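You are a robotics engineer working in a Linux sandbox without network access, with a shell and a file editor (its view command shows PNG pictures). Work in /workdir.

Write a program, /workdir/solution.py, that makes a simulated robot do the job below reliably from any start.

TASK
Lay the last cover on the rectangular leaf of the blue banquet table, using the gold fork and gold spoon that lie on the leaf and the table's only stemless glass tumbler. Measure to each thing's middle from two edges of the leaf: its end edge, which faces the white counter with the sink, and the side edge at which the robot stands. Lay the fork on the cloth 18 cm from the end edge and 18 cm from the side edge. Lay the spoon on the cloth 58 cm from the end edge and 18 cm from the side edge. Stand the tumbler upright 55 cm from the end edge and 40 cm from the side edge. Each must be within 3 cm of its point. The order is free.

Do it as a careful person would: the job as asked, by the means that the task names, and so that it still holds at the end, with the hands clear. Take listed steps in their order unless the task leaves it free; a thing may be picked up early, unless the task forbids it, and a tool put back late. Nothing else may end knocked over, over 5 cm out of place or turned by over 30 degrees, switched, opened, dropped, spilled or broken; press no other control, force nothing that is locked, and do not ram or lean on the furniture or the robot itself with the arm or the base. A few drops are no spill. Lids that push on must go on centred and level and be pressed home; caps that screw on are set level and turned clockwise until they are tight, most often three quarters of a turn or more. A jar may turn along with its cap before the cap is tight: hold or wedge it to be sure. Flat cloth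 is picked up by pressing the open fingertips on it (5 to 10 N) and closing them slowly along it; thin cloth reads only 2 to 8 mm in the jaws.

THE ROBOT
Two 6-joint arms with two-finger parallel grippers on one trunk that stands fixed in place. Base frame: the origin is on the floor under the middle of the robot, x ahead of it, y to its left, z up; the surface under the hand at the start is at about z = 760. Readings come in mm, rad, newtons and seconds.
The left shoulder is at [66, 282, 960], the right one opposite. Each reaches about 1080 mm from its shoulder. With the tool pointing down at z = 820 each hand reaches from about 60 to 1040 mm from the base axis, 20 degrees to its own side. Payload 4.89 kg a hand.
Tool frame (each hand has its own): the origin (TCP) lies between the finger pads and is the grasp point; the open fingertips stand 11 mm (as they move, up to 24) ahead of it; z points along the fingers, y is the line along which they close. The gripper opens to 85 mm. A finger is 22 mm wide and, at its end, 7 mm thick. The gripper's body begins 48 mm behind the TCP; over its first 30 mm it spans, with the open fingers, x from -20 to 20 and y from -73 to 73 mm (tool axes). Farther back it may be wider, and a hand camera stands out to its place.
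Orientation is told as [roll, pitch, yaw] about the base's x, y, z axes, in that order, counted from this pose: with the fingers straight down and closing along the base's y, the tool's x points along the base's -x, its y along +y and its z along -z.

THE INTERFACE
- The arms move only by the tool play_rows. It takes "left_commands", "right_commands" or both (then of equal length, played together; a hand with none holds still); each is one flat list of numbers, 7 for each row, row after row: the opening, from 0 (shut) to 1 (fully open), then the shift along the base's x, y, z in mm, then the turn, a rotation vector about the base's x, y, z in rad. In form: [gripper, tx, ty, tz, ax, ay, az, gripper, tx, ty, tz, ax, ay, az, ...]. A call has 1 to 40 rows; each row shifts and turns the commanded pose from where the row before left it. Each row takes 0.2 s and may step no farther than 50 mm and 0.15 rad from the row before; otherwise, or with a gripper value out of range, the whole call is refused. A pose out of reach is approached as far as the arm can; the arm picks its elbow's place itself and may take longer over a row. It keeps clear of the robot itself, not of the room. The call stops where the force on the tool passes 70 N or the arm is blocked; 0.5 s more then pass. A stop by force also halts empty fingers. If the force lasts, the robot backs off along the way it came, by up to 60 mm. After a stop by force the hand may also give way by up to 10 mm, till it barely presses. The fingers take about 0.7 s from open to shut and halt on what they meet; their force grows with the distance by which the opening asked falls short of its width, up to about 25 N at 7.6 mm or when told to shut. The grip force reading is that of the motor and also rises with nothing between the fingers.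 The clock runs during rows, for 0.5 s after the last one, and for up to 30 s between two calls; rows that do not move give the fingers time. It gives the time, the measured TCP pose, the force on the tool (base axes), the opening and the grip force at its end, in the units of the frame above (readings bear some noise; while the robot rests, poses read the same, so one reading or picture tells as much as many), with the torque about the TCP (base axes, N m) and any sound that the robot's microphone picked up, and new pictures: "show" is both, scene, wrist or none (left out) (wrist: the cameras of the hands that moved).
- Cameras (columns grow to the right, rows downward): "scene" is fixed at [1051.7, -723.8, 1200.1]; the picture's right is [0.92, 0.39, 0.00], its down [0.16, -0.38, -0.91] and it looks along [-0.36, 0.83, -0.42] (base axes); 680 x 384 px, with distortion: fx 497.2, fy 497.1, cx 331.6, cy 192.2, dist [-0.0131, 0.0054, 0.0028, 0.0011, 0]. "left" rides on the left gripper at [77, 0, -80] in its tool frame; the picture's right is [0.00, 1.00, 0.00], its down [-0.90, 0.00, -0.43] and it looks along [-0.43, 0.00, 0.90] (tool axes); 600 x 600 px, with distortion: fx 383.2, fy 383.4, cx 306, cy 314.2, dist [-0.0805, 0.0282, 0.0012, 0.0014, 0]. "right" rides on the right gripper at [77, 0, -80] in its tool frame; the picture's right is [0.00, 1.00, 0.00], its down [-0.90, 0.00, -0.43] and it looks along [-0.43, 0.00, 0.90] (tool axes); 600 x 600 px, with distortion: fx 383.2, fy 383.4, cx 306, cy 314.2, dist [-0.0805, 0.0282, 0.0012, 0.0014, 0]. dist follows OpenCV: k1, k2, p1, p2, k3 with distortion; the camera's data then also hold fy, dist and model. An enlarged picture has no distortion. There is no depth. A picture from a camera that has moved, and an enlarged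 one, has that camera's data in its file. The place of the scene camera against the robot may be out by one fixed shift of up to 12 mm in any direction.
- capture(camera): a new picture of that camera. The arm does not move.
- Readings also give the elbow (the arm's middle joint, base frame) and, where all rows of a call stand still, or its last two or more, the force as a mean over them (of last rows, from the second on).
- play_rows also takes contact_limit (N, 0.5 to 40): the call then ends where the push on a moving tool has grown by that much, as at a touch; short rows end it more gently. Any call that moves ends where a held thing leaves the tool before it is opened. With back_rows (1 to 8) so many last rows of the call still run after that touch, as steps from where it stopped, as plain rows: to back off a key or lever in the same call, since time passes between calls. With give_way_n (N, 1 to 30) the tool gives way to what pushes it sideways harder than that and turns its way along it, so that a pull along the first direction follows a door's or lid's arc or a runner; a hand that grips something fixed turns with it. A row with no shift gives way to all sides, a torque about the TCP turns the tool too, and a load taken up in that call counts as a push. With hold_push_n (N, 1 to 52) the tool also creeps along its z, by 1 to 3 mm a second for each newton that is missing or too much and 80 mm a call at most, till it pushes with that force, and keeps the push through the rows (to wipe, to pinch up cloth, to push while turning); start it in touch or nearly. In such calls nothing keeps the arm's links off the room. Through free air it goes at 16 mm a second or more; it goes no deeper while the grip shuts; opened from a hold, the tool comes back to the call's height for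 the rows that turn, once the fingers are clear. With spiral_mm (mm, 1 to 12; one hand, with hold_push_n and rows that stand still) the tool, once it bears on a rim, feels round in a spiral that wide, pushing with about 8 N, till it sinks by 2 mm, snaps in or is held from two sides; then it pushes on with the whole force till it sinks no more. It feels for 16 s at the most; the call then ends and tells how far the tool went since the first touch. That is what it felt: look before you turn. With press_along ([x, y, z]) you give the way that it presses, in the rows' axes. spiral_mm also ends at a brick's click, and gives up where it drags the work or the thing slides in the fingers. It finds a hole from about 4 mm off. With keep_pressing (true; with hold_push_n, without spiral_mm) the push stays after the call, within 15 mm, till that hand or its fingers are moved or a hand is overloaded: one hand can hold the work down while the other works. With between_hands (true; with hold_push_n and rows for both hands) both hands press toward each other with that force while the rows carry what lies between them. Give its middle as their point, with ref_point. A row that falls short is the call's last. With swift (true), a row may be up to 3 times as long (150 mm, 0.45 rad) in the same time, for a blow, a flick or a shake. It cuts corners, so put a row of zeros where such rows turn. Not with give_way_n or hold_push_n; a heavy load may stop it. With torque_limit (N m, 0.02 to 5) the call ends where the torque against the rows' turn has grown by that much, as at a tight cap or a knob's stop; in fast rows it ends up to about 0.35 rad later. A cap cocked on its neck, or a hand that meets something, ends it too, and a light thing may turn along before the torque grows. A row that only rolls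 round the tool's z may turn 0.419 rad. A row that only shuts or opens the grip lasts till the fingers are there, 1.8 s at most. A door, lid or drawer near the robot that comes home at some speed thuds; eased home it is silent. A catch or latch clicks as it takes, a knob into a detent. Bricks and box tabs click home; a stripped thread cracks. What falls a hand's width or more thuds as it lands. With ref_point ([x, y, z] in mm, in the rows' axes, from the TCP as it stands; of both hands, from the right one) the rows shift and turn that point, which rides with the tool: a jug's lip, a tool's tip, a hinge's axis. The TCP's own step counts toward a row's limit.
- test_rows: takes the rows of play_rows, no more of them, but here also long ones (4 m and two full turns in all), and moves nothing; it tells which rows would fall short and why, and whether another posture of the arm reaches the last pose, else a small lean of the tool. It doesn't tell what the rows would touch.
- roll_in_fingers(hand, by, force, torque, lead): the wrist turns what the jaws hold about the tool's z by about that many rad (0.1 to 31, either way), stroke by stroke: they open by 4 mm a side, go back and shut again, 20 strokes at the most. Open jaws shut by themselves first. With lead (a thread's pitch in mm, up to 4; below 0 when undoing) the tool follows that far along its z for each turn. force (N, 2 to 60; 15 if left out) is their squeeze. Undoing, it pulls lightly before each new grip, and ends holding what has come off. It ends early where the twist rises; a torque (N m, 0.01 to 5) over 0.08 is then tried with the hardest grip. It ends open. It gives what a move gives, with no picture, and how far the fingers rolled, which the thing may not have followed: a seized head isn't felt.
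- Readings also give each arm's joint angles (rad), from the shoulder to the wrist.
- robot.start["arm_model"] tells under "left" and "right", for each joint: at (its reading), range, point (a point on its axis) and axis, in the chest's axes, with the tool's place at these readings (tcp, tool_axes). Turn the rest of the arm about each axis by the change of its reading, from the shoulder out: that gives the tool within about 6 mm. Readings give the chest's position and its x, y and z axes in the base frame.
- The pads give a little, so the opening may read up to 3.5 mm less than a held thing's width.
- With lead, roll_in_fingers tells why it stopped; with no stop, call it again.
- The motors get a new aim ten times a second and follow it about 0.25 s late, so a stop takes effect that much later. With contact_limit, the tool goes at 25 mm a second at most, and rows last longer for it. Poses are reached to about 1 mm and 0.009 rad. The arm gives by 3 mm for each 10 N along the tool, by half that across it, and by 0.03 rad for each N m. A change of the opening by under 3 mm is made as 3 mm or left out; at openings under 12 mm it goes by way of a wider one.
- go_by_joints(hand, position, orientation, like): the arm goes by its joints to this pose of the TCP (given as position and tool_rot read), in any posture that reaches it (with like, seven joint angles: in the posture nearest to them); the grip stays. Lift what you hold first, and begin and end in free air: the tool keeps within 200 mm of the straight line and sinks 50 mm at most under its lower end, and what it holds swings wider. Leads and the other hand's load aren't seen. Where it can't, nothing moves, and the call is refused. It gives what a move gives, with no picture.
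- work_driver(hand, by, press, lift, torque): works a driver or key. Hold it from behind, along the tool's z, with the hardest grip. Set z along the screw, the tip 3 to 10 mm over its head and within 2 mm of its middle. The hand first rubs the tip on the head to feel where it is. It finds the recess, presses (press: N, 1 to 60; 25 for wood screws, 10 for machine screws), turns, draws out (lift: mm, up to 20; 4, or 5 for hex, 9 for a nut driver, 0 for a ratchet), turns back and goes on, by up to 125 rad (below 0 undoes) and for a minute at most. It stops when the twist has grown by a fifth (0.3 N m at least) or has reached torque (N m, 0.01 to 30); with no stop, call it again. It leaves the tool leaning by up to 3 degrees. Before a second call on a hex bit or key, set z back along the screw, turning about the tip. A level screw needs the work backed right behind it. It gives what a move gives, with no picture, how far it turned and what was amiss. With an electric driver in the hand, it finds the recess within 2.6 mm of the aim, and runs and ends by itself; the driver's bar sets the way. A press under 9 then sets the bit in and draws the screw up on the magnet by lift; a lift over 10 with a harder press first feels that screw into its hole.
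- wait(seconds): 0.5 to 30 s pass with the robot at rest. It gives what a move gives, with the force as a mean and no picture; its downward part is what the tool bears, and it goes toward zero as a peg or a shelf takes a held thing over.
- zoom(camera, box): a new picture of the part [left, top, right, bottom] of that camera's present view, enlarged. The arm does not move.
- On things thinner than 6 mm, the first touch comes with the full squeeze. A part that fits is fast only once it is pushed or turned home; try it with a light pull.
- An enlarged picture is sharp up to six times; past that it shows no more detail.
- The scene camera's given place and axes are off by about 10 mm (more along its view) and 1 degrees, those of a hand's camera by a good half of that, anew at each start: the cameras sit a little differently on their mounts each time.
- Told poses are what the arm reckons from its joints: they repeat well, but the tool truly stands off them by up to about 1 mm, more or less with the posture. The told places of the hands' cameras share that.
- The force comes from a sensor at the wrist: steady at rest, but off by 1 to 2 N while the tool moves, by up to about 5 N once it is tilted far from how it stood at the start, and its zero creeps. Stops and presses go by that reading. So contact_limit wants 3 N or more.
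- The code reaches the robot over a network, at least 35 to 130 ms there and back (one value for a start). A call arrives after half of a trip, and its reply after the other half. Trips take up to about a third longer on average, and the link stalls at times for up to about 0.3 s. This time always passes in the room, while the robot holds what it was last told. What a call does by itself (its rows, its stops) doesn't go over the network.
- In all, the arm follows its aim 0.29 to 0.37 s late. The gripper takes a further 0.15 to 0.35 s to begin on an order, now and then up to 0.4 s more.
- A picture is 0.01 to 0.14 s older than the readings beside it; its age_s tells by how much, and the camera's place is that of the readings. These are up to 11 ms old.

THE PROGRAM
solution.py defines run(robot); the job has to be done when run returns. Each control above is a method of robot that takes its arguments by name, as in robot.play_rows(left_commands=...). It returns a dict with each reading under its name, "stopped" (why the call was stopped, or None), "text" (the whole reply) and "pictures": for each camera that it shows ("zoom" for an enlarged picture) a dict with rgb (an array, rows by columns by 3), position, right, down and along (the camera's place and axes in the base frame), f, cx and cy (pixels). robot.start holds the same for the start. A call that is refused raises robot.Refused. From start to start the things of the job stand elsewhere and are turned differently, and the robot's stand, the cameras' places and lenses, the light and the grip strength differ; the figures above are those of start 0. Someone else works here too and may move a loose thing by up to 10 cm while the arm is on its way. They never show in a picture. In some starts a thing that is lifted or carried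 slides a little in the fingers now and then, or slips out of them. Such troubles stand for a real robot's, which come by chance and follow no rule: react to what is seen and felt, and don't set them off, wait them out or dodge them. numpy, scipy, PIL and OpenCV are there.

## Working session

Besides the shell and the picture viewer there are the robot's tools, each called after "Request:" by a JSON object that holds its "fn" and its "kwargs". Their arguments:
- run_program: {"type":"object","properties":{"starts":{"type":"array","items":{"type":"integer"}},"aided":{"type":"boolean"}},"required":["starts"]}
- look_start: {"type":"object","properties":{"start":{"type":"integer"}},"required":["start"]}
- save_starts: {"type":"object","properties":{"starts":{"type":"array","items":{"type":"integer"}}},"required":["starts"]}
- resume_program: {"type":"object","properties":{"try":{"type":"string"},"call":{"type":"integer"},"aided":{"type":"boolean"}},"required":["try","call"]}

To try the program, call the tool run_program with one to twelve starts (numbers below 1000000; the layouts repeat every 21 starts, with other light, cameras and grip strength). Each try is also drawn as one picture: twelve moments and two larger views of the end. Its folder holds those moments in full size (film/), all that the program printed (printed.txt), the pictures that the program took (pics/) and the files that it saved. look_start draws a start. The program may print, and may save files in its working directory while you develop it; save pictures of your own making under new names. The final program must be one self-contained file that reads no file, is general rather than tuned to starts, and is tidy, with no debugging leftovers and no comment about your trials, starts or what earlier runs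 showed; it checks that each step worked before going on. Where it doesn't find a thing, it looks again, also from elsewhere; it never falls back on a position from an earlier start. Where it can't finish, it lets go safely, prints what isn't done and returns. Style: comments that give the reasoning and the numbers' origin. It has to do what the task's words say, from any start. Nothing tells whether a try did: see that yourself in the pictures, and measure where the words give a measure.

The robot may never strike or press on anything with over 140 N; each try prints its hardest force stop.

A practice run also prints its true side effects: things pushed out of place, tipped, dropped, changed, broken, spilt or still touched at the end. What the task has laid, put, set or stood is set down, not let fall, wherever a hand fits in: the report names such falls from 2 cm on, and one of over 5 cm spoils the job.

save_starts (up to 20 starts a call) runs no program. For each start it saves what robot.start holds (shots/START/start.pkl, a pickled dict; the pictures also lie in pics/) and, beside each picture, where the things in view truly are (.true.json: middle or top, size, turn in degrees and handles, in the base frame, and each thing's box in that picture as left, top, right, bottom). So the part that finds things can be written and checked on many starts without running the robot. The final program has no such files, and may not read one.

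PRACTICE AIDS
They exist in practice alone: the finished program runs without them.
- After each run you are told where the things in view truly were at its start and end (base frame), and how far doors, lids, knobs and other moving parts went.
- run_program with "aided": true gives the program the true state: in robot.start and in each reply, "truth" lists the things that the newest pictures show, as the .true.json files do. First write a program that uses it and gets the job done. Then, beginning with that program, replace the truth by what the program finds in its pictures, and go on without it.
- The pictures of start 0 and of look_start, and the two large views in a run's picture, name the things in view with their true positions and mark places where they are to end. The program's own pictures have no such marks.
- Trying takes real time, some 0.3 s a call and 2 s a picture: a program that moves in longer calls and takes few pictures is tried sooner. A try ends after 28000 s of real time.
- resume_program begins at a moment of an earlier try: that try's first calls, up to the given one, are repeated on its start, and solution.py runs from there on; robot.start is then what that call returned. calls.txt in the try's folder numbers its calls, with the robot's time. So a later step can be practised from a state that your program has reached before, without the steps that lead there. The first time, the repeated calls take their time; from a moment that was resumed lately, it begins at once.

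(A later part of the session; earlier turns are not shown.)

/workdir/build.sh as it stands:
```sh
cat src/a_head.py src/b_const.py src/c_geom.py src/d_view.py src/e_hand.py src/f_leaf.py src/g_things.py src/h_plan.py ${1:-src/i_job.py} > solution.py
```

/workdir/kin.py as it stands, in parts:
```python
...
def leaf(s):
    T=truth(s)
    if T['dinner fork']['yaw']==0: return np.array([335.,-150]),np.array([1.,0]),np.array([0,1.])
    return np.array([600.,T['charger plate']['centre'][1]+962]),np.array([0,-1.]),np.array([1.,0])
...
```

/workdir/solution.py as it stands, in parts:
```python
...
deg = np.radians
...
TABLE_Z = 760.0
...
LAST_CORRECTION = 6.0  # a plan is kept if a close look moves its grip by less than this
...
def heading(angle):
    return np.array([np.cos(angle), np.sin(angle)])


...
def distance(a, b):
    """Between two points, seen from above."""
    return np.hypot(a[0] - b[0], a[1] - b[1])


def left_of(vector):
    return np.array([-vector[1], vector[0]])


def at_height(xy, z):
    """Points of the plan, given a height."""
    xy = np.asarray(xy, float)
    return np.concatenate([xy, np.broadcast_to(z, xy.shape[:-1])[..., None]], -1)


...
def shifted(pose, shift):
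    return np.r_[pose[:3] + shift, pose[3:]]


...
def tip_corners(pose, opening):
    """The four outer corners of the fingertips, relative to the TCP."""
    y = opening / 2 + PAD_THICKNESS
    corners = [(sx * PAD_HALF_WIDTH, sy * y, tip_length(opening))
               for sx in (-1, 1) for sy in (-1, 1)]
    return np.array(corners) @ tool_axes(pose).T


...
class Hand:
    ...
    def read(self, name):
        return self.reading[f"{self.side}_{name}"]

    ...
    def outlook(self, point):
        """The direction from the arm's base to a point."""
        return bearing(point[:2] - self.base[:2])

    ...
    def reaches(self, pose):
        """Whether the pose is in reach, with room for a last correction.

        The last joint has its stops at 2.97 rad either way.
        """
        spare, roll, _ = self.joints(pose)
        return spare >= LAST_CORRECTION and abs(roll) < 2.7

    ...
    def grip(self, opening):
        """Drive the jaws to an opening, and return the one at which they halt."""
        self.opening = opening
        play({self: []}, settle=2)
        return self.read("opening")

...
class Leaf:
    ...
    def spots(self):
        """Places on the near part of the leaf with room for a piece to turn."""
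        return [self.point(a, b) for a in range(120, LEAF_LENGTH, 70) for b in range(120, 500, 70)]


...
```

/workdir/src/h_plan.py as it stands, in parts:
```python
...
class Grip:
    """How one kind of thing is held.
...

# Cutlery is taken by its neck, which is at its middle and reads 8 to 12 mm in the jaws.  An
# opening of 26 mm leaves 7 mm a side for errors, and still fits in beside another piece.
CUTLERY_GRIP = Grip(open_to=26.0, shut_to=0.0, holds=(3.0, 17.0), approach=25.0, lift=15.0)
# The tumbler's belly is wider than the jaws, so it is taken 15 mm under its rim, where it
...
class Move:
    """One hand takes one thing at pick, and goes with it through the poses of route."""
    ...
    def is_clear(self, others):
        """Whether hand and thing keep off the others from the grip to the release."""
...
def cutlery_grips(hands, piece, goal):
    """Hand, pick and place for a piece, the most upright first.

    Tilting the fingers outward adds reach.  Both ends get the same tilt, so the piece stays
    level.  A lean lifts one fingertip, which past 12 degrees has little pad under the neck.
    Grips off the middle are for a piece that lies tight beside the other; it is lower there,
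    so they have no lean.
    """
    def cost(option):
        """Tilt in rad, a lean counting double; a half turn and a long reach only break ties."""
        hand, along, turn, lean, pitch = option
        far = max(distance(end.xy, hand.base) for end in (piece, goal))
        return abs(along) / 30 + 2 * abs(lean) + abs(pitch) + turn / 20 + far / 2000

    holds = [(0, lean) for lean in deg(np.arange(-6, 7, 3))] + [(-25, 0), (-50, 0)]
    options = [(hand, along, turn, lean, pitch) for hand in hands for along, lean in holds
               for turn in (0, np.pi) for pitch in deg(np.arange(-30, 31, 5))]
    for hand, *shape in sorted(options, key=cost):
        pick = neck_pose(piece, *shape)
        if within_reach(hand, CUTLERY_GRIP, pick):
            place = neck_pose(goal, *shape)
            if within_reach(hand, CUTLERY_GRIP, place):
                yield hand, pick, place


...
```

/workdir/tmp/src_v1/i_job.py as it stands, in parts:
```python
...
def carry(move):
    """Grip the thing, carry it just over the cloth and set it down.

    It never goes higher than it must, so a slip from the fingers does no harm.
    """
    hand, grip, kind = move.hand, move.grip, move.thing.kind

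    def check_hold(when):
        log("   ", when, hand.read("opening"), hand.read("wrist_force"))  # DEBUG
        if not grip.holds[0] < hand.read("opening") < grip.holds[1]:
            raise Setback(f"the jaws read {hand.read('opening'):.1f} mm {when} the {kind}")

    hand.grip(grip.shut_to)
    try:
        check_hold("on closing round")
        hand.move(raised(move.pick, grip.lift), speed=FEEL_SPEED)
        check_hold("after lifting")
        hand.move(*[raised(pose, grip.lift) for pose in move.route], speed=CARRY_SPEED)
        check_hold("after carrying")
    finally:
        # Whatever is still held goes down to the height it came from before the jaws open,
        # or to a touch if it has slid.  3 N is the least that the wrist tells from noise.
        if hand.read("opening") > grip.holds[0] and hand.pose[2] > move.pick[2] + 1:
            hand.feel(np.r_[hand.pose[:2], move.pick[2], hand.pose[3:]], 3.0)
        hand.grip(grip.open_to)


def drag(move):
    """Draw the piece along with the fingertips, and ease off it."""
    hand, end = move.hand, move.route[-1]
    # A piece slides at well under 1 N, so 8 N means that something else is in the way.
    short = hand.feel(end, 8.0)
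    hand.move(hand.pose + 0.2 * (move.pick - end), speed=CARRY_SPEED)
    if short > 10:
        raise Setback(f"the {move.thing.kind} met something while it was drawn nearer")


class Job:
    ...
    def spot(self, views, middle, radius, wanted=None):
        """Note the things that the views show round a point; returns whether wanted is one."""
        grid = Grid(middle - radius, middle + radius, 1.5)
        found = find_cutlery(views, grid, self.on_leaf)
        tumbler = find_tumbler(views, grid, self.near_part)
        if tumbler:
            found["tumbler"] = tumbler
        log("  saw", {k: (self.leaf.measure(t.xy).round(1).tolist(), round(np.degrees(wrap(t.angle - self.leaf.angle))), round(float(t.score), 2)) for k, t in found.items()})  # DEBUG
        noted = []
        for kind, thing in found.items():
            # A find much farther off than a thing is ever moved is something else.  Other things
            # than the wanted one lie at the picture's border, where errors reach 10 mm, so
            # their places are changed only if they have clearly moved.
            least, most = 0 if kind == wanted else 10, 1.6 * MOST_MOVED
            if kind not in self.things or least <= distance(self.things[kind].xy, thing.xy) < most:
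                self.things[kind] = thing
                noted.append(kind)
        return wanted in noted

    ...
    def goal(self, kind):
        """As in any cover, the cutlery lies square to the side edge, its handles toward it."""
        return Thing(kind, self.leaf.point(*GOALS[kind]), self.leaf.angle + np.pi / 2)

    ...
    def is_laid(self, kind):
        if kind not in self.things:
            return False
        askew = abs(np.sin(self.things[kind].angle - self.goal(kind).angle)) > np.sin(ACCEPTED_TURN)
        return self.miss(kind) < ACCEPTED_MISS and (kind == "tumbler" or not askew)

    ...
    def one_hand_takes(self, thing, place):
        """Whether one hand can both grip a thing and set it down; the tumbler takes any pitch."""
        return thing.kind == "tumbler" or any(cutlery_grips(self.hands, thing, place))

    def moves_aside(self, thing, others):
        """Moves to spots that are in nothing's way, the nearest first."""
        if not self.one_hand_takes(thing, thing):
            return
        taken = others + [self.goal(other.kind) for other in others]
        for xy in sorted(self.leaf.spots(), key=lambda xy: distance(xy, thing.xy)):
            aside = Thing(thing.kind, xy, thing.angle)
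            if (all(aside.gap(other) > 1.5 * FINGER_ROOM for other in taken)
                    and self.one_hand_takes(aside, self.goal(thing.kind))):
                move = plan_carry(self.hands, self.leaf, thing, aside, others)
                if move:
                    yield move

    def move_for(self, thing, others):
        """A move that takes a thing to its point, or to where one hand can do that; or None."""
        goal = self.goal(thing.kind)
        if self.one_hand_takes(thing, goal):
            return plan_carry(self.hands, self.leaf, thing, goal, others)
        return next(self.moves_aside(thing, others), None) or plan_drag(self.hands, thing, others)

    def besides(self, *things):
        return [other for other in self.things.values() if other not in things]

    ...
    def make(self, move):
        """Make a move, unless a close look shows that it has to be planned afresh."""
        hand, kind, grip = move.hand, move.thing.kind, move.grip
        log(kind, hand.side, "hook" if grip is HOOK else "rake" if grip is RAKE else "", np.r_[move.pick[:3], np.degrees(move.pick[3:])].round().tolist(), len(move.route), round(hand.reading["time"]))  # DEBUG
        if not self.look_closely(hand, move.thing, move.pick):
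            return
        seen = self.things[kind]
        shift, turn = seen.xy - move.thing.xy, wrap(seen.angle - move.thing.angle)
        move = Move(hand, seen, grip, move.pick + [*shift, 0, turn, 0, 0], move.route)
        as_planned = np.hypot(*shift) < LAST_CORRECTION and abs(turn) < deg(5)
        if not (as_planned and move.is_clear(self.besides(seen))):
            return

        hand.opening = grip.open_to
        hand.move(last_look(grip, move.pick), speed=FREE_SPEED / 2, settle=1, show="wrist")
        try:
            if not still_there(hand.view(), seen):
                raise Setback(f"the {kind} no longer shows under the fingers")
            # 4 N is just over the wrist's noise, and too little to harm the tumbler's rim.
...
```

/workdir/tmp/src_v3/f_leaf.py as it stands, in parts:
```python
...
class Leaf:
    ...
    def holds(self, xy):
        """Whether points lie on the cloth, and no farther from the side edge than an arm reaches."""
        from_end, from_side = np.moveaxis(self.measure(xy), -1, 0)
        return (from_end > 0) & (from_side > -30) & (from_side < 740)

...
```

```bash
cd /workdir && python3 - <<'E'
def sub(f,a,b):
    s=open(f).read();assert s.count(a)==1,(f,a,s.count(a));open(f,'w').write(s.replace(a,b))
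h='src/h_plan.py';j='src/i_job.py'
open(h,'a').write('''

def plan_tipping(hands, fork, others):
    """A move that tips a fork off its edge onto its back; or None.

    Shut fingers sweep across its head, whose upper edge is 25 mm up.  At 19 mm they tip it
    before it slides, and pass over it once it lies.  They start 35 mm off: 13 for their own
    size, 12 for their slope and the rest for the fork's bends.
    """
    head = fork.xy + 60 * heading(fork.angle)
    face = fork.edge * left_of(heading(fork.angle))
    for pitch, hand in itertools.product(deg(np.arange(0, 51, 5)), hands):
        pose = np.array([*head + 35 * face, TABLE_Z + 19, hand.outlook(head), 0, pitch])
        corners = tip_corners(pose, PUSH.open_to)
        pose = shifted(pose, -at_height(corners[:, :2].mean(0), corners[:, 2].min()))
        move = Move(hand, fork, PUSH, pose, [shifted(pose, at_height(-50 * face, 0))])
        if hand.reaches(pose) and hand.reaches(move.route[0]) and move.is_clear(others):
            return move
    return None
''')
s=open(h).read().replace('HOOK','PUSH');open(h,'w').write(s)
s=open(j).read().replace('HOOK','PUSH');open(j,'w').write(s)
sub(h,'''# Cutlery is taken by its neck, which is at its middle and reads 8 to 12 mm in the jaws.  An
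# opening of 26 mm leaves 7 mm a side for errors, and still fits in beside another piece.
CUTLERY_GRIP = Grip(open_to=26.0, shut_to=0.0, holds=(3.0, 17.0), approach=25.0, lift=15.0)''',
'''# Cutlery is taken by its neck, which is at its middle and reads 8 to 12 mm in the jaws, or 4 mm
# if it has rolled over.  An opening of 26 mm leaves 7 mm a side for errors, and still fits in
# beside another piece.
CUTLERY_GRIP = Grip(open_to=26.0, shut_to=0.0, holds=(6.0, 17.0), approach=25.0, lift=15.0)''')
sub(h,'''    level.  A lean lifts one fingertip, which past 12 degrees has little pad under the neck.
    Grips off the middle are for a piece that lies tight beside the other; it is lower there,
    so they have no lean.
''','''    level.  A lean lifts one fingertip and twists the flat neck, so it is kept to 6 degrees,
    which leaves 5 mm of pad below the neck.  Grips off the middle are for a piece that lies
    tight beside the other; it is lower there, so they have no lean.
''')
sub(j,'''        if hand.read("opening") > grip.holds[0] and hand.pose[2] > move.pick[2] + 1:''','''        if hand.read("opening") > grip.shut_to + 2 and hand.pose[2] > move.pick[2] + 1:''')
sub(j,'''    """Draw the piece along with the fingertips, and ease off it."""''','''    """Push the piece along or over with the fingertips, and ease off it."""''')
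sub(j,'''met something while it was drawn nearer''','''met something while it was pushed''')
sub(j,'''        if kind not in self.things:
            return False
        askew''','''        if kind not in self.things or self.things[kind].edge:
            return False
        askew''')
sub(j,'''        """Moves to spots that are in nothing's way, the nearest first."""
        if not self.one_hand_takes(thing, thing):
            return
        taken = others + [self.goal(other.kind) for other in others]
        for xy in sorted(self.leaf.spots(), key=lambda xy: distance(xy, thing.xy)):
''','''        """Moves to spots that are in nothing's way, first those that need no long reach."""
        def cost(xy):
            return distance(xy, thing.xy) + 3 * max(distance(xy, hand.base) for hand in self.hands)

        if thing.edge or not self.one_hand_takes(thing, thing):
            return
        taken = others + [self.goal(other.kind) for other in others]
        for xy in sorted(self.leaf.spots(), key=cost):
''')
sub(j,'''        goal = self.goal(thing.kind)
        if self.one_hand_takes(thing, goal):''','''        goal = self.goal(thing.kind)
        if thing.edge:
            return plan_tipping(self.hands, thing, others)
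        if self.one_hand_takes(thing, goal):''')
sub(j,'''        if not (as_planned and move.is_clear(self.besides(seen))):''','''        if not (as_planned and move.is_clear(self.besides(seen))):''')
sub(j,'''        move = Move(hand, seen, grip, move.pick + [*shift, 0, turn, 0, 0], move.route)
        as_planned = np.hypot(*shift) < LAST_CORRECTION and abs(turn) < deg(5)
''','''        as_planned = (np.hypot(*shift) < LAST_CORRECTION and abs(turn) < deg(5)
                      and seen.edge == move.thing.edge)
        move = Move(hand, seen, grip, move.pick + [*shift, 0, turn, 0, 0], move.route)
''')
sub(j,'''round(float(t.score), 2)) for k''','''t.edge, round(float(t.score), 2)) for k''')
E
sed -i 's/S\.HOOK/S.PUSH/g' t9.py; sh build.sh; python3 t9.py; grep -n "PUSH" solution.py
```

```text
0 0.2s fl1 y-90>0 l3 p30 c430 | sr1 y-90>0 l0 p0 c224 | tr1 y8>20 l0 p25 c110
1 0.4s flR1 y0>0 l0 p38 c390 | flR1 y0>0 l0 p25 c434 | fl1 y-90>0 l0 p0 c472 | sr1 y-90>0 l0 p0 c225 | tr1 y10>22 l0 p30 c118
2 0.7s flR1 y0>0 l0 p35 c388 | fl2 y-90>0 l6 p25 c427 | sl1 y-90>0 l0 p0 c232 | tr1 y-10>20 l0 p25 c134
3 0.3s flR1 y0>0 l0 p25 c436 | fl1 y-90>0 l0 p5 c477 | sr1 y-90>0 l0 p0 c224 | tr1 y-56>20 l0 p25 c144
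4 0.2s fl2 y-90>0 l0 p0 c234 | sl1 y-90>0 l0 p0 c232 | tr1 y-53>25 l0 p35 c107
5 0.2s fl1 y-90>0 l0 p5 c407 | sr1 y-90>0 l0 p0 c224 | tr1 y-16>22 l0 p30 c92
6 0.2s fl1 y-90>0 l0 p0 c472 | sr1 y-90>0 l0 p0 c214 | tr1 y-18>25 l0 p35 c121
7 0.6s sl2 y0>90 l-6 p0 c243 | fr1 y0>90 l0 p0 c412 | tl1 y12>-12 l0 p45 c43
8 0.2s fl1 y-90>0 l6 p20 c403 | sr1 y-90>0 l0 p0 c220 | tr1 y-1>25 l0 p35 c134
9 0.2s fl1 y-90>0 l0 p0 c497 | sr1 y-90>0 l0 p0 c154 | tr1 y-27>22 l0 p30 c109
10 0.2s fl1 y-90>0 l0 p0 c377 | sr1 y-90>0 l0 p0 c226 | tr1 y-35>25 l0 p35 c116
11 0.2s fl1 y-90>0 l0 p0 c487 | sr1 y-90>0 l0 p0 c197 | tr1 y-52>25 l0 p35 c112
12 0.3s flR1 y0>0 l0 p30 c314 | fl1 y-90>0 l6 p0 c363 | sr1 y-90>0 l0 p0 c225 | tr1 y-11>22 l0 p30 c138
13 0.2s fl1 y0>90 l0 p0 c363 | sl1 y0>90 l-6 p0 c243 | tl1 y36>-12 l0 p40 c114
14 0.2s fl2 y-90>0 l0 p0 c213 | sr1 y-90>0 l0 p0 c224 | tr1 y-56>20 l0 p25 c151
15 0.2s fl1 y-90>0 l0 p0 c508 | sr1 y-90>0 l0 p0 c225 | tr1 y-4>22 l0 p30 c73
16 9.7s frR1 y0>0 l0 p25 c183 | sl1 y-90>0 l0 p0 c232 | fr2 y-90>-90 l6 p-30 c159 | fl1 y-90>0 l0 p0 c505 | tr1 y-5>22 l0 p35 c126
17 0.2s fl1 y-90>0 l0 p0 c412 | sl1 y-90>0 l3 p10 c218 | tr1 y-54>25 l0 p35 c84
18 0.2s fl1 y-90>0 l3 p0 c455 | sr1 y-90>0 l0 p0 c225 | tr1 y-5>22 l0 p30 c103
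19 0.2s fl1 y-90>0 l0 p0 c469 | sr1 y-90>0 l0 p0 c223 | tr1 y-43>20 l0 p25 c112
20 0.2s fl1 y-90>0 l0 p0 c331 | sl1 y-90>0 l0 p0 c232 | tr1 y-15>25 l0 p45 c94
838:PUSH = Grip(open_to=0.0, shut_to=None, holds=None, approach=25.0, lift=0.0)
1030:    holds = [(RAKE, 0)] + [(PUSH, along) for along in (0, -30, 25, -60, 60, -80, 80, -90, 90)]
1055:        corners = tip_corners(pose, PUSH.open_to)
1057:        move = Move(hand, fork, PUSH, pose, [shifted(pose, at_height(-50 * face, 0))])
1277:        log(kind, hand.side, "hook" if grip is PUSH else "rake" if grip is RAKE else "", np.r_[move.pick[:3], np.degrees(move.pick[3:])].round().tolist(), len(move.route), round(hand.reading["time"]))  # DEBUG
1297:            if grip in (RAKE, PUSH):
```

```bash
cd /workdir && cat > src/z_resume.py <<'E'


_run = run
def run(robot):
    r = robot.play_rows(left_commands=[1,0,0,0,0,0,0]*3, right_commands=[1,0,0,0,0,0,0]*3, show="wrist")
    robot.start = {**robot.start, **r}
    _run(robot)
E
sh build.sh "src/i_job.py src/z_resume.py"
```

```text
(no output)
```

Request:
{"fn": "resume_program", "kwargs": {"try": "019_start4216", "call": 46}}

```text
start 4216: the program ran to its end; ended at 1027 s after 311 calls; force stops 0; side effects: none; picture: runs/022_start4216/film.png
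truly, at the start (base frame, mm): dinner fork middle [970.0, -89.0, 767.0], turned -90.0 degrees; square table leaf top [1200.0, 160.0, 760.0], turned -90.0 degrees; soup spoon middle [884.0, 23.0, 768.0], turned -90.0 degrees; water glass middle [1093.0, -330.0, 802.0], turned 59.0 degrees; napkin ring middle [630.0, -456.0, 801.0], turned 79.0 degrees; napkin middle [506.0, -422.0, 769.0], its own corners [[611.0, -553.0, 773.0], [646.0, -360.0, 772.0], [393.0, -322.0, 665.0], [373.0, -440.0, 686.0]], 39% lying open; charger plate middle [582.0, -447.0, 769.0], turned -90.0 degrees
truly, at the end (base frame, mm): dinner fork middle [950.0, -34.0, 767.0], turned -78.0 degrees; square table leaf top [1200.0, 160.0, 760.0], turned -90.0 degrees; soup spoon middle [778.0, -64.0, 768.0], turned 0.0 degrees; water glass middle [721.0, 42.0, 802.0], turned 68.0 degrees; napkin ring middle [630.0, -456.0, 801.0], turned 79.0 degrees; napkin middle [506.0, -422.0, 769.0], its own corners [[611.0, -553.0, 773.0], [646.0, -360.0, 772.0], [393.0, -322.0, 665.0], [373.0, -440.0, 686.0]], 39% lying open; wine glass middle [630.0, -672.0, 862.0], turned -90.0 degrees; charger plate middle [582.0, -447.0, 769.0], turned -90.0 degrees
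truly, parts that move: gas slider slides from 0 (shut) to 9 (open) mm: 0 at the start, 0 to 0 on the way, 0 at the end
The fork is nowhere to be seen.
The fork is nowhere to be seen.
The fork is nowhere to be seen.
The fork is nowhere to be seen.
The fork is nowhere to be seen.
The fork is nowhere to be seen.
Trying again: the fingers met something 3 mm over the fork's grip.
Trying again: the fingers met something 3 mm over the fork's grip.
The fork is nowhere to be seen.
Trying again: the fingers met something 5 mm over the fork's grip.
Trying again: the fingers met something 6 mm over the fork's grip.
Trying again: the fingers met something 5 mm over the fork's grip.
Trying again: the fingers met something 5 mm over the fork's grip.
Trying again: the fingers met something 5 mm over the fork's grip.
Trying again: the fingers met something 5 mm over the fork's grip.
Trying again: the fingers met something 5 mm over the fork's grip.
Not done: the fork is 402 mm from its point.
Not done: the tumbler is 285 mm from its point.
```

```bash
cd /workdir && cut -c1-210 runs/022_start4216/log.txt | head -120; ls runs/022_start4216/pics | grep png | head -40 | tr '\n' ' '
```

```text
leaf [598.6 515. ] -90.05
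leaf [598.4 514.9] -90.0
  saw {'spoon': ([579.6, 179.9], 90, 0, 0.92), 'tumbler': ([847.0, 495.2], 90, 0, 2.85)}
  saw {}
  saw {'fork': ([544.4, 352.6], 10, -1, 0.65), 'spoon': ([579.6, 178.4], 90, 0, 0.96)}
fork right hook [921.0, -97.0, 805.0, 20.0, 0.0, 15.0] 1 162
  saw {'fork': ([544.5, 352.8], 9, -1, 0.74)}
     last look 152 0.81
  saw {'fork': ([544.0, 352.9], 10, -1, 0.85)}
fork right hook [921.0, -96.0, 805.0, 20.0, 0.0, 15.0] 1 178
  saw {'fork': ([545.0, 353.0], 10, -1, 0.74)}
     last look 153 0.79
  saw {'fork': ([544.8, 352.5], 10, -1, 0.86)}
fork right hook [922.0, -97.0, 805.0, 20.0, 0.0, 15.0] 1 192
  saw {'fork': ([544.5, 352.2], 11, -1, 0.74)}
     last look 151 0.79
  saw {'fork': ([544.6, 352.9], 11, -1, 0.85)}
fork right hook [922.0, -97.0, 805.0, 20.0, 0.0, 15.0] 1 207
  saw {'fork': ([543.7, 352.1], 11, -1, 0.74)}
     last look 152 0.77
  saw {'fork': ([546.9, 356.7], 12, -1, 0.82)}
fork right hook [928.0, -100.0, 805.0, 20.0, 0.0, 15.0] 1 221
  saw {'fork': ([546.2, 357.3], 12, -1, 0.73)}
     last look 148 0.84
  saw {'fork': ([546.6, 357.0], 12, -1, 0.84)}
fork right hook [928.0, -100.0, 805.0, 20.0, 0.0, 15.0] 1 235
  saw {'fork': ([546.1, 356.6], 13, -1, 0.73)}
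     last look 148 0.8
  saw {'spoon': ([540.0, 344.8], 7, 0, 0.66)}
  saw {'spoon': ([546.0, 347.1], 8, 0, 0.79)}
  saw {'spoon': ([544.8, 346.6], 8, 0, 0.78), 'tumbler': ([844.8, 492.8], 90, 0, 1.0)}
  saw {'spoon': ([579.6, 178.5], 90, 0, 0.96)}
  saw {}
  saw {'tumbler': ([846.3, 494.0], 90, 0, 1.0)}
  saw {'tumbler': ([846.3, 493.6], 90, 0, 1.0)}
  saw {}
  saw {}
  saw {'spoon': ([580.0, 178.5], 90, 0, 0.96)}
  saw {'tumbler': ([846.1, 492.7], 90, 0, 1.0)}
  saw {'tumbler': ([846.0, 493.4], 90, 0, 1.0)}
  saw {'spoon': ([544.8, 346.4], 8, 0, 0.79), 'tumbler': ([845.0, 492.7], 90, 0, 0.97)}
  saw {'spoon': ([521.1, 346.5], -165, 0, 0.61)}
tumbler right  [1094.0, -332.0, 844.0, -0.0, 0.0, 35.0] 1 308
  saw {'tumbler': ([845.5, 493.2], 90, 0, 1.0)}
     last look (array([-0.1,  0.1]), np.float64(0.93))
    on closing round 78.1 [-0.5, 1.7, 1.3]
    after lifting 78.1 [0.4, 0.6, -2.7]
    after carrying 76.3 [0.4, -0.5, -1.5]
  saw {'fork': ([542.4, 345.7], -169, -1, 0.63), 'tumbler': ([552.7, 399.5], 90, 0, 1.0)}
fork left hook [961.0, 41.0, 805.0, -24.0, 0.0, 15.0] 1 315
  saw {'spoon': ([539.8, 346.4], 7, 0, 0.66), 'tumbler': ([553.1, 404.1], 90, 0, 0.88)}
  saw {'spoon': ([545.1, 346.0], 7, 0, 0.74), 'tumbler': ([552.4, 399.5], 90, 0, 1.0)}
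  saw {'spoon': ([545.4, 347.1], 8, 0, 0.8), 'tumbler': ([552.6, 399.8], 90, 0, 1.0)}
  saw {'spoon': ([579.8, 178.5], 90, 0, 0.96), 'tumbler': ([552.5, 399.3], 90, 0, 0.99)}
  saw {'tumbler': ([553.7, 403.8], 90, 0, 0.72)}
  saw {}
  saw {}
  saw {}
  saw {}
  saw {'fork': ([545.4, 354.1], 12, -1, 0.62), 'spoon': ([579.7, 178.5], 90, 0, 0.96), 'tumbler': ([552.4, 399.3], 90, 0, 1.0)}
tumbler left  [998.0, -38.0, 844.0, -26.0, 0.0, 40.0] 2 402
  saw {'tumbler': ([553.4, 403.0], 90, 0, 1.0)}
     last look (array([ 0.3, -0.2]), np.float64(0.96))
    on closing round 76.7 [-0.1, 1.3, 3.6]
    after lifting 76.7 [-0.7, -0.5, -0.8]
    after carrying 74.2 [1.1, 0.7, 5.0]
  saw {'spoon': ([581.0, 181.9], 91, 0, 0.9), 'tumbler': ([475.0, 124.9], 90, 0, 0.97)}
fork right hook [925.0, -98.0, 805.0, 20.0, 0.0, 15.0] 1 409
  saw {'fork': ([542.7, 353.5], 10, -1, 0.63)}
     last look 154 0.56
  saw {'spoon': ([540.7, 345.0], 7, 0, 0.67)}
  saw {'spoon': ([545.5, 346.8], 8, 0, 0.78)}
  saw {'spoon': ([544.9, 346.6], 8, 0, 0.79)}
  saw {'spoon': ([579.8, 178.4], 90, 0, 0.96), 'tumbler': ([473.9, 122.0], 90, 0, 1.0)}
  saw {'fork': ([531.9, 353.2], -165, 1, 0.62)}
fork left hook [897.0, 35.0, 805.0, -23.0, 0.0, 15.0] 1 477
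  saw {'spoon': ([542.3, 346.8], 7, 0, 0.68)}
  saw {'spoon': ([543.8, 345.8], 7, 0, 0.73), 'tumbler': ([473.6, 123.0], 90, 0, 1.0)}
  saw {'spoon': ([545.1, 347.1], 8, 0, 0.8)}
  saw {'fork': ([545.8, 353.9], 12, -1, 0.62), 'spoon': ([579.8, 178.6], 90, 0, 0.96), 'tumbler': ([474.0, 121.8], 90, 0, 1.0)}
fork right hook [925.0, -99.0, 805.0, 20.0, 0.0, 15.0] 1 496
  saw {'fork': ([542.5, 353.2], 10, -1, 0.64)}
     last look 156 0.56
  saw {'spoon': ([540.2, 345.0], 7, 0, 0.68)}
  saw {'spoon': ([545.7, 347.0], 8, 0, 0.78)}
  saw {'spoon': ([545.4, 347.1], 8, 0, 0.79)}
  saw {'spoon': ([579.8, 178.6], 90, 0, 0.96), 'tumbler': ([473.9, 121.9], 90, 0, 1.0)}
  saw {'fork': ([530.0, 352.3], -166, 1, 0.6)}
fork left hook [896.0, 37.0, 805.0, -23.0, 0.0, 15.0] 1 529
  saw {'spoon': ([542.6, 347.2], 7, 0, 0.67)}
  saw {'spoon': ([545.6, 345.7], 7, 0, 0.73), 'tumbler': ([473.7, 122.5], 90, 0, 1.0)}
  saw {'spoon': ([544.9, 346.6], 8, 0, 0.79)}
  saw {'spoon': ([579.9, 178.5], 90, 0, 0.96), 'tumbler': ([474.2, 121.8], 90, 0, 1.0)}
  saw {}
  saw {'tumbler': ([473.2, 124.6], 90, 0, 0.97)}
  saw {}
  saw {}
  saw {'tumbler': ([473.3, 124.2], 90, 0, 0.97)}
  saw {'fork': ([546.6, 353.9], 12, -1, 0.61), 'spoon': ([580.1, 178.3], 90, 0, 0.96), 'tumbler': ([474.3, 121.8], 90, 0, 1.0)}
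fork right hook [925.0, -100.0, 805.0, 20.0, 0.0, 15.0] 1 584
  saw {'fork': ([543.1, 353.8], 10, -1, 0.63)}
     last look 156 0.57
  saw {'spoon': ([541.3, 345.0], 7, 0, 0.67)}
  saw {'spoon': ([545.6, 346.6], 8, 0, 0.78), 'tumbler': ([473.3, 123.7], 90, 0, 0.54)}
  saw {'spoon': ([545.9, 347.0], 8, 0, 0.79)}
  saw {'fork': ([545.8, 354.2], 12, -1, 0.62), 'spoon': ([579.8, 178.4], 90, 0, 0.96), 'tumbler': ([473.8, 122.0], 90, 0, 1.0)}
fork right hook [925.0, -99.0, 805.0, 20.0, 0.0, 15.0] 1 609
  saw {'fork': ([542.4, 353.5], 10, -1, 0.64)}
     last look 155 0.54
  saw {'spoon': ([540.9, 345.0], 7, 0, 0.67)}
  saw {'spoon': ([545.8, 347.2], 8, 0, 0.78)}
  saw {'spoon': ([545.0, 347.1], 8, 0, 0.79)}
  saw {'spoon': ([579.9, 178.4], 90, 0, 0.96), 'tumbler': ([473.9, 121.8], 90, 0, 1.0)}
  saw {'spoon': ([523.2, 347.4], -165, 0, 0.61)}
  saw {}
  saw {'tumbler': ([473.3, 124.3], 90, 0, 0.97)}
  saw {}
  saw {'tumbler': ([473.6, 124.7], 90, 0, 0.97)}
  saw {'spoon': ([579.7, 178.5], 90, 0, 0.96), 'tumbler': ([473.8, 122.1], 90, 0, 1.0)}
  saw {}
067_left.png 067_right.png 068_left.png 068_right.png 069_left.png 069_right.png 071_left.png 071_right.png 072_left.png 072_right.png 075_left.png 076_left.png 077_left.png 080_right.png 081_right.png 083_right.png 089_right.png 090_right.png 091_right.png 097_right.png 098_right.png 099_right.png 105_right.png 106_right.png 108_right.png 113_right.png 115_right.png 116_right.png 122_right.png 123_right.png 124_right.png 130_right.png 131_right.png 132_right.png 133_right.png 136_left.png 138_right.png 140_right.png 142_left.png 143_left.png 
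```

View /workdir/runs/022_start4216/film.png

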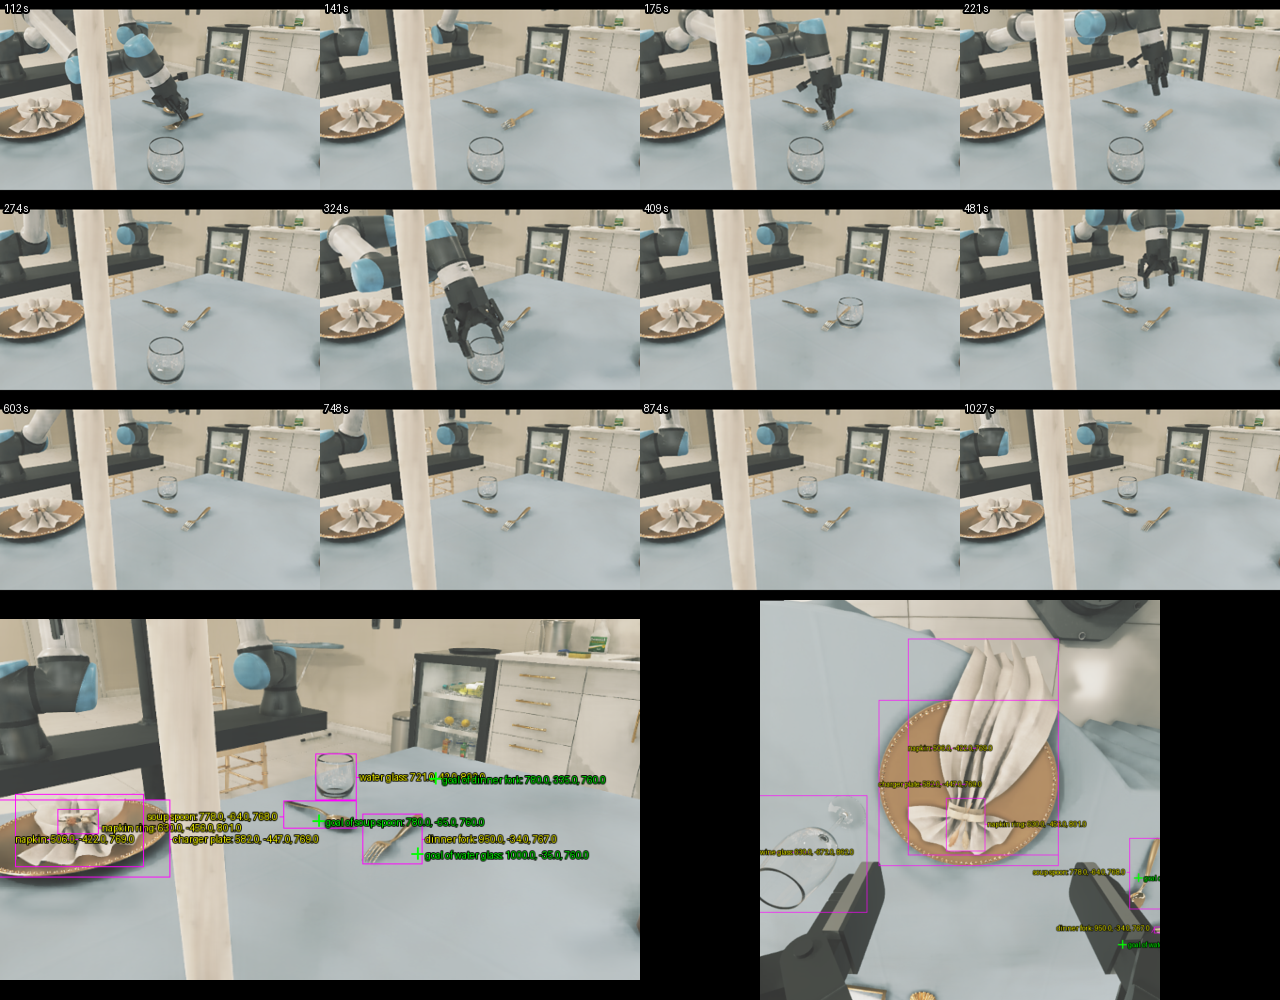

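```bash
cd /workdir && python3 -c "
import cv2,numpy as np
d='runs/022_start4216/pics/'
r=[cv2.imread(d+n+'.png') for n in ['081_right','083_right','089_right','130_right','131_right','132_right']]
cv2.imwrite('tmp/ab.png',np.vstack([np.hstack(r[:3]),np.hstack(r[3:])]))"; python3 -c "
import cv2,glob,numpy as np
fs=sorted(glob.glob('/workdir/runs/022_start4216/film/*'));print(fs)
r=[cv2.imread(f) for f in fs]
print(r[0].shape)
c=[cv2.resize(r[i][170:300,260:440],None,fx=3,fy=3,interpolation=cv2.INTER_CUBIC) for i in (1,2,3,4,9,11)]
cv2.imwrite('/workdir/tmp/f.png',np.vstack([np.hstack(c[:3]),np.hstack(c[3:])]))"
```

```text
['/workdir/runs/022_start4216/film/00_112s.png', '/workdir/runs/022_start4216/film/01_141s.png', '/workdir/runs/022_start4216/film/02_175s.png', '/workdir/runs/022_start4216/film/03_221s.png', '/workdir/runs/022_start4216/film/04_274s.png', '/workdir/runs/022_start4216/film/05_324s.png', '/workdir/runs/022_start4216/film/06_409s.png', '/workdir/runs/022_start4216/film/07_481s.png', '/workdir/runs/022_start4216/film/08_603s.png', '/workdir/runs/022_start4216/film/09_748s.png', '/workdir/runs/022_start4216/film/10_874s.png', '/workdir/runs/022_start4216/film/11_1027s.png']
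(400, 640, 3)
```

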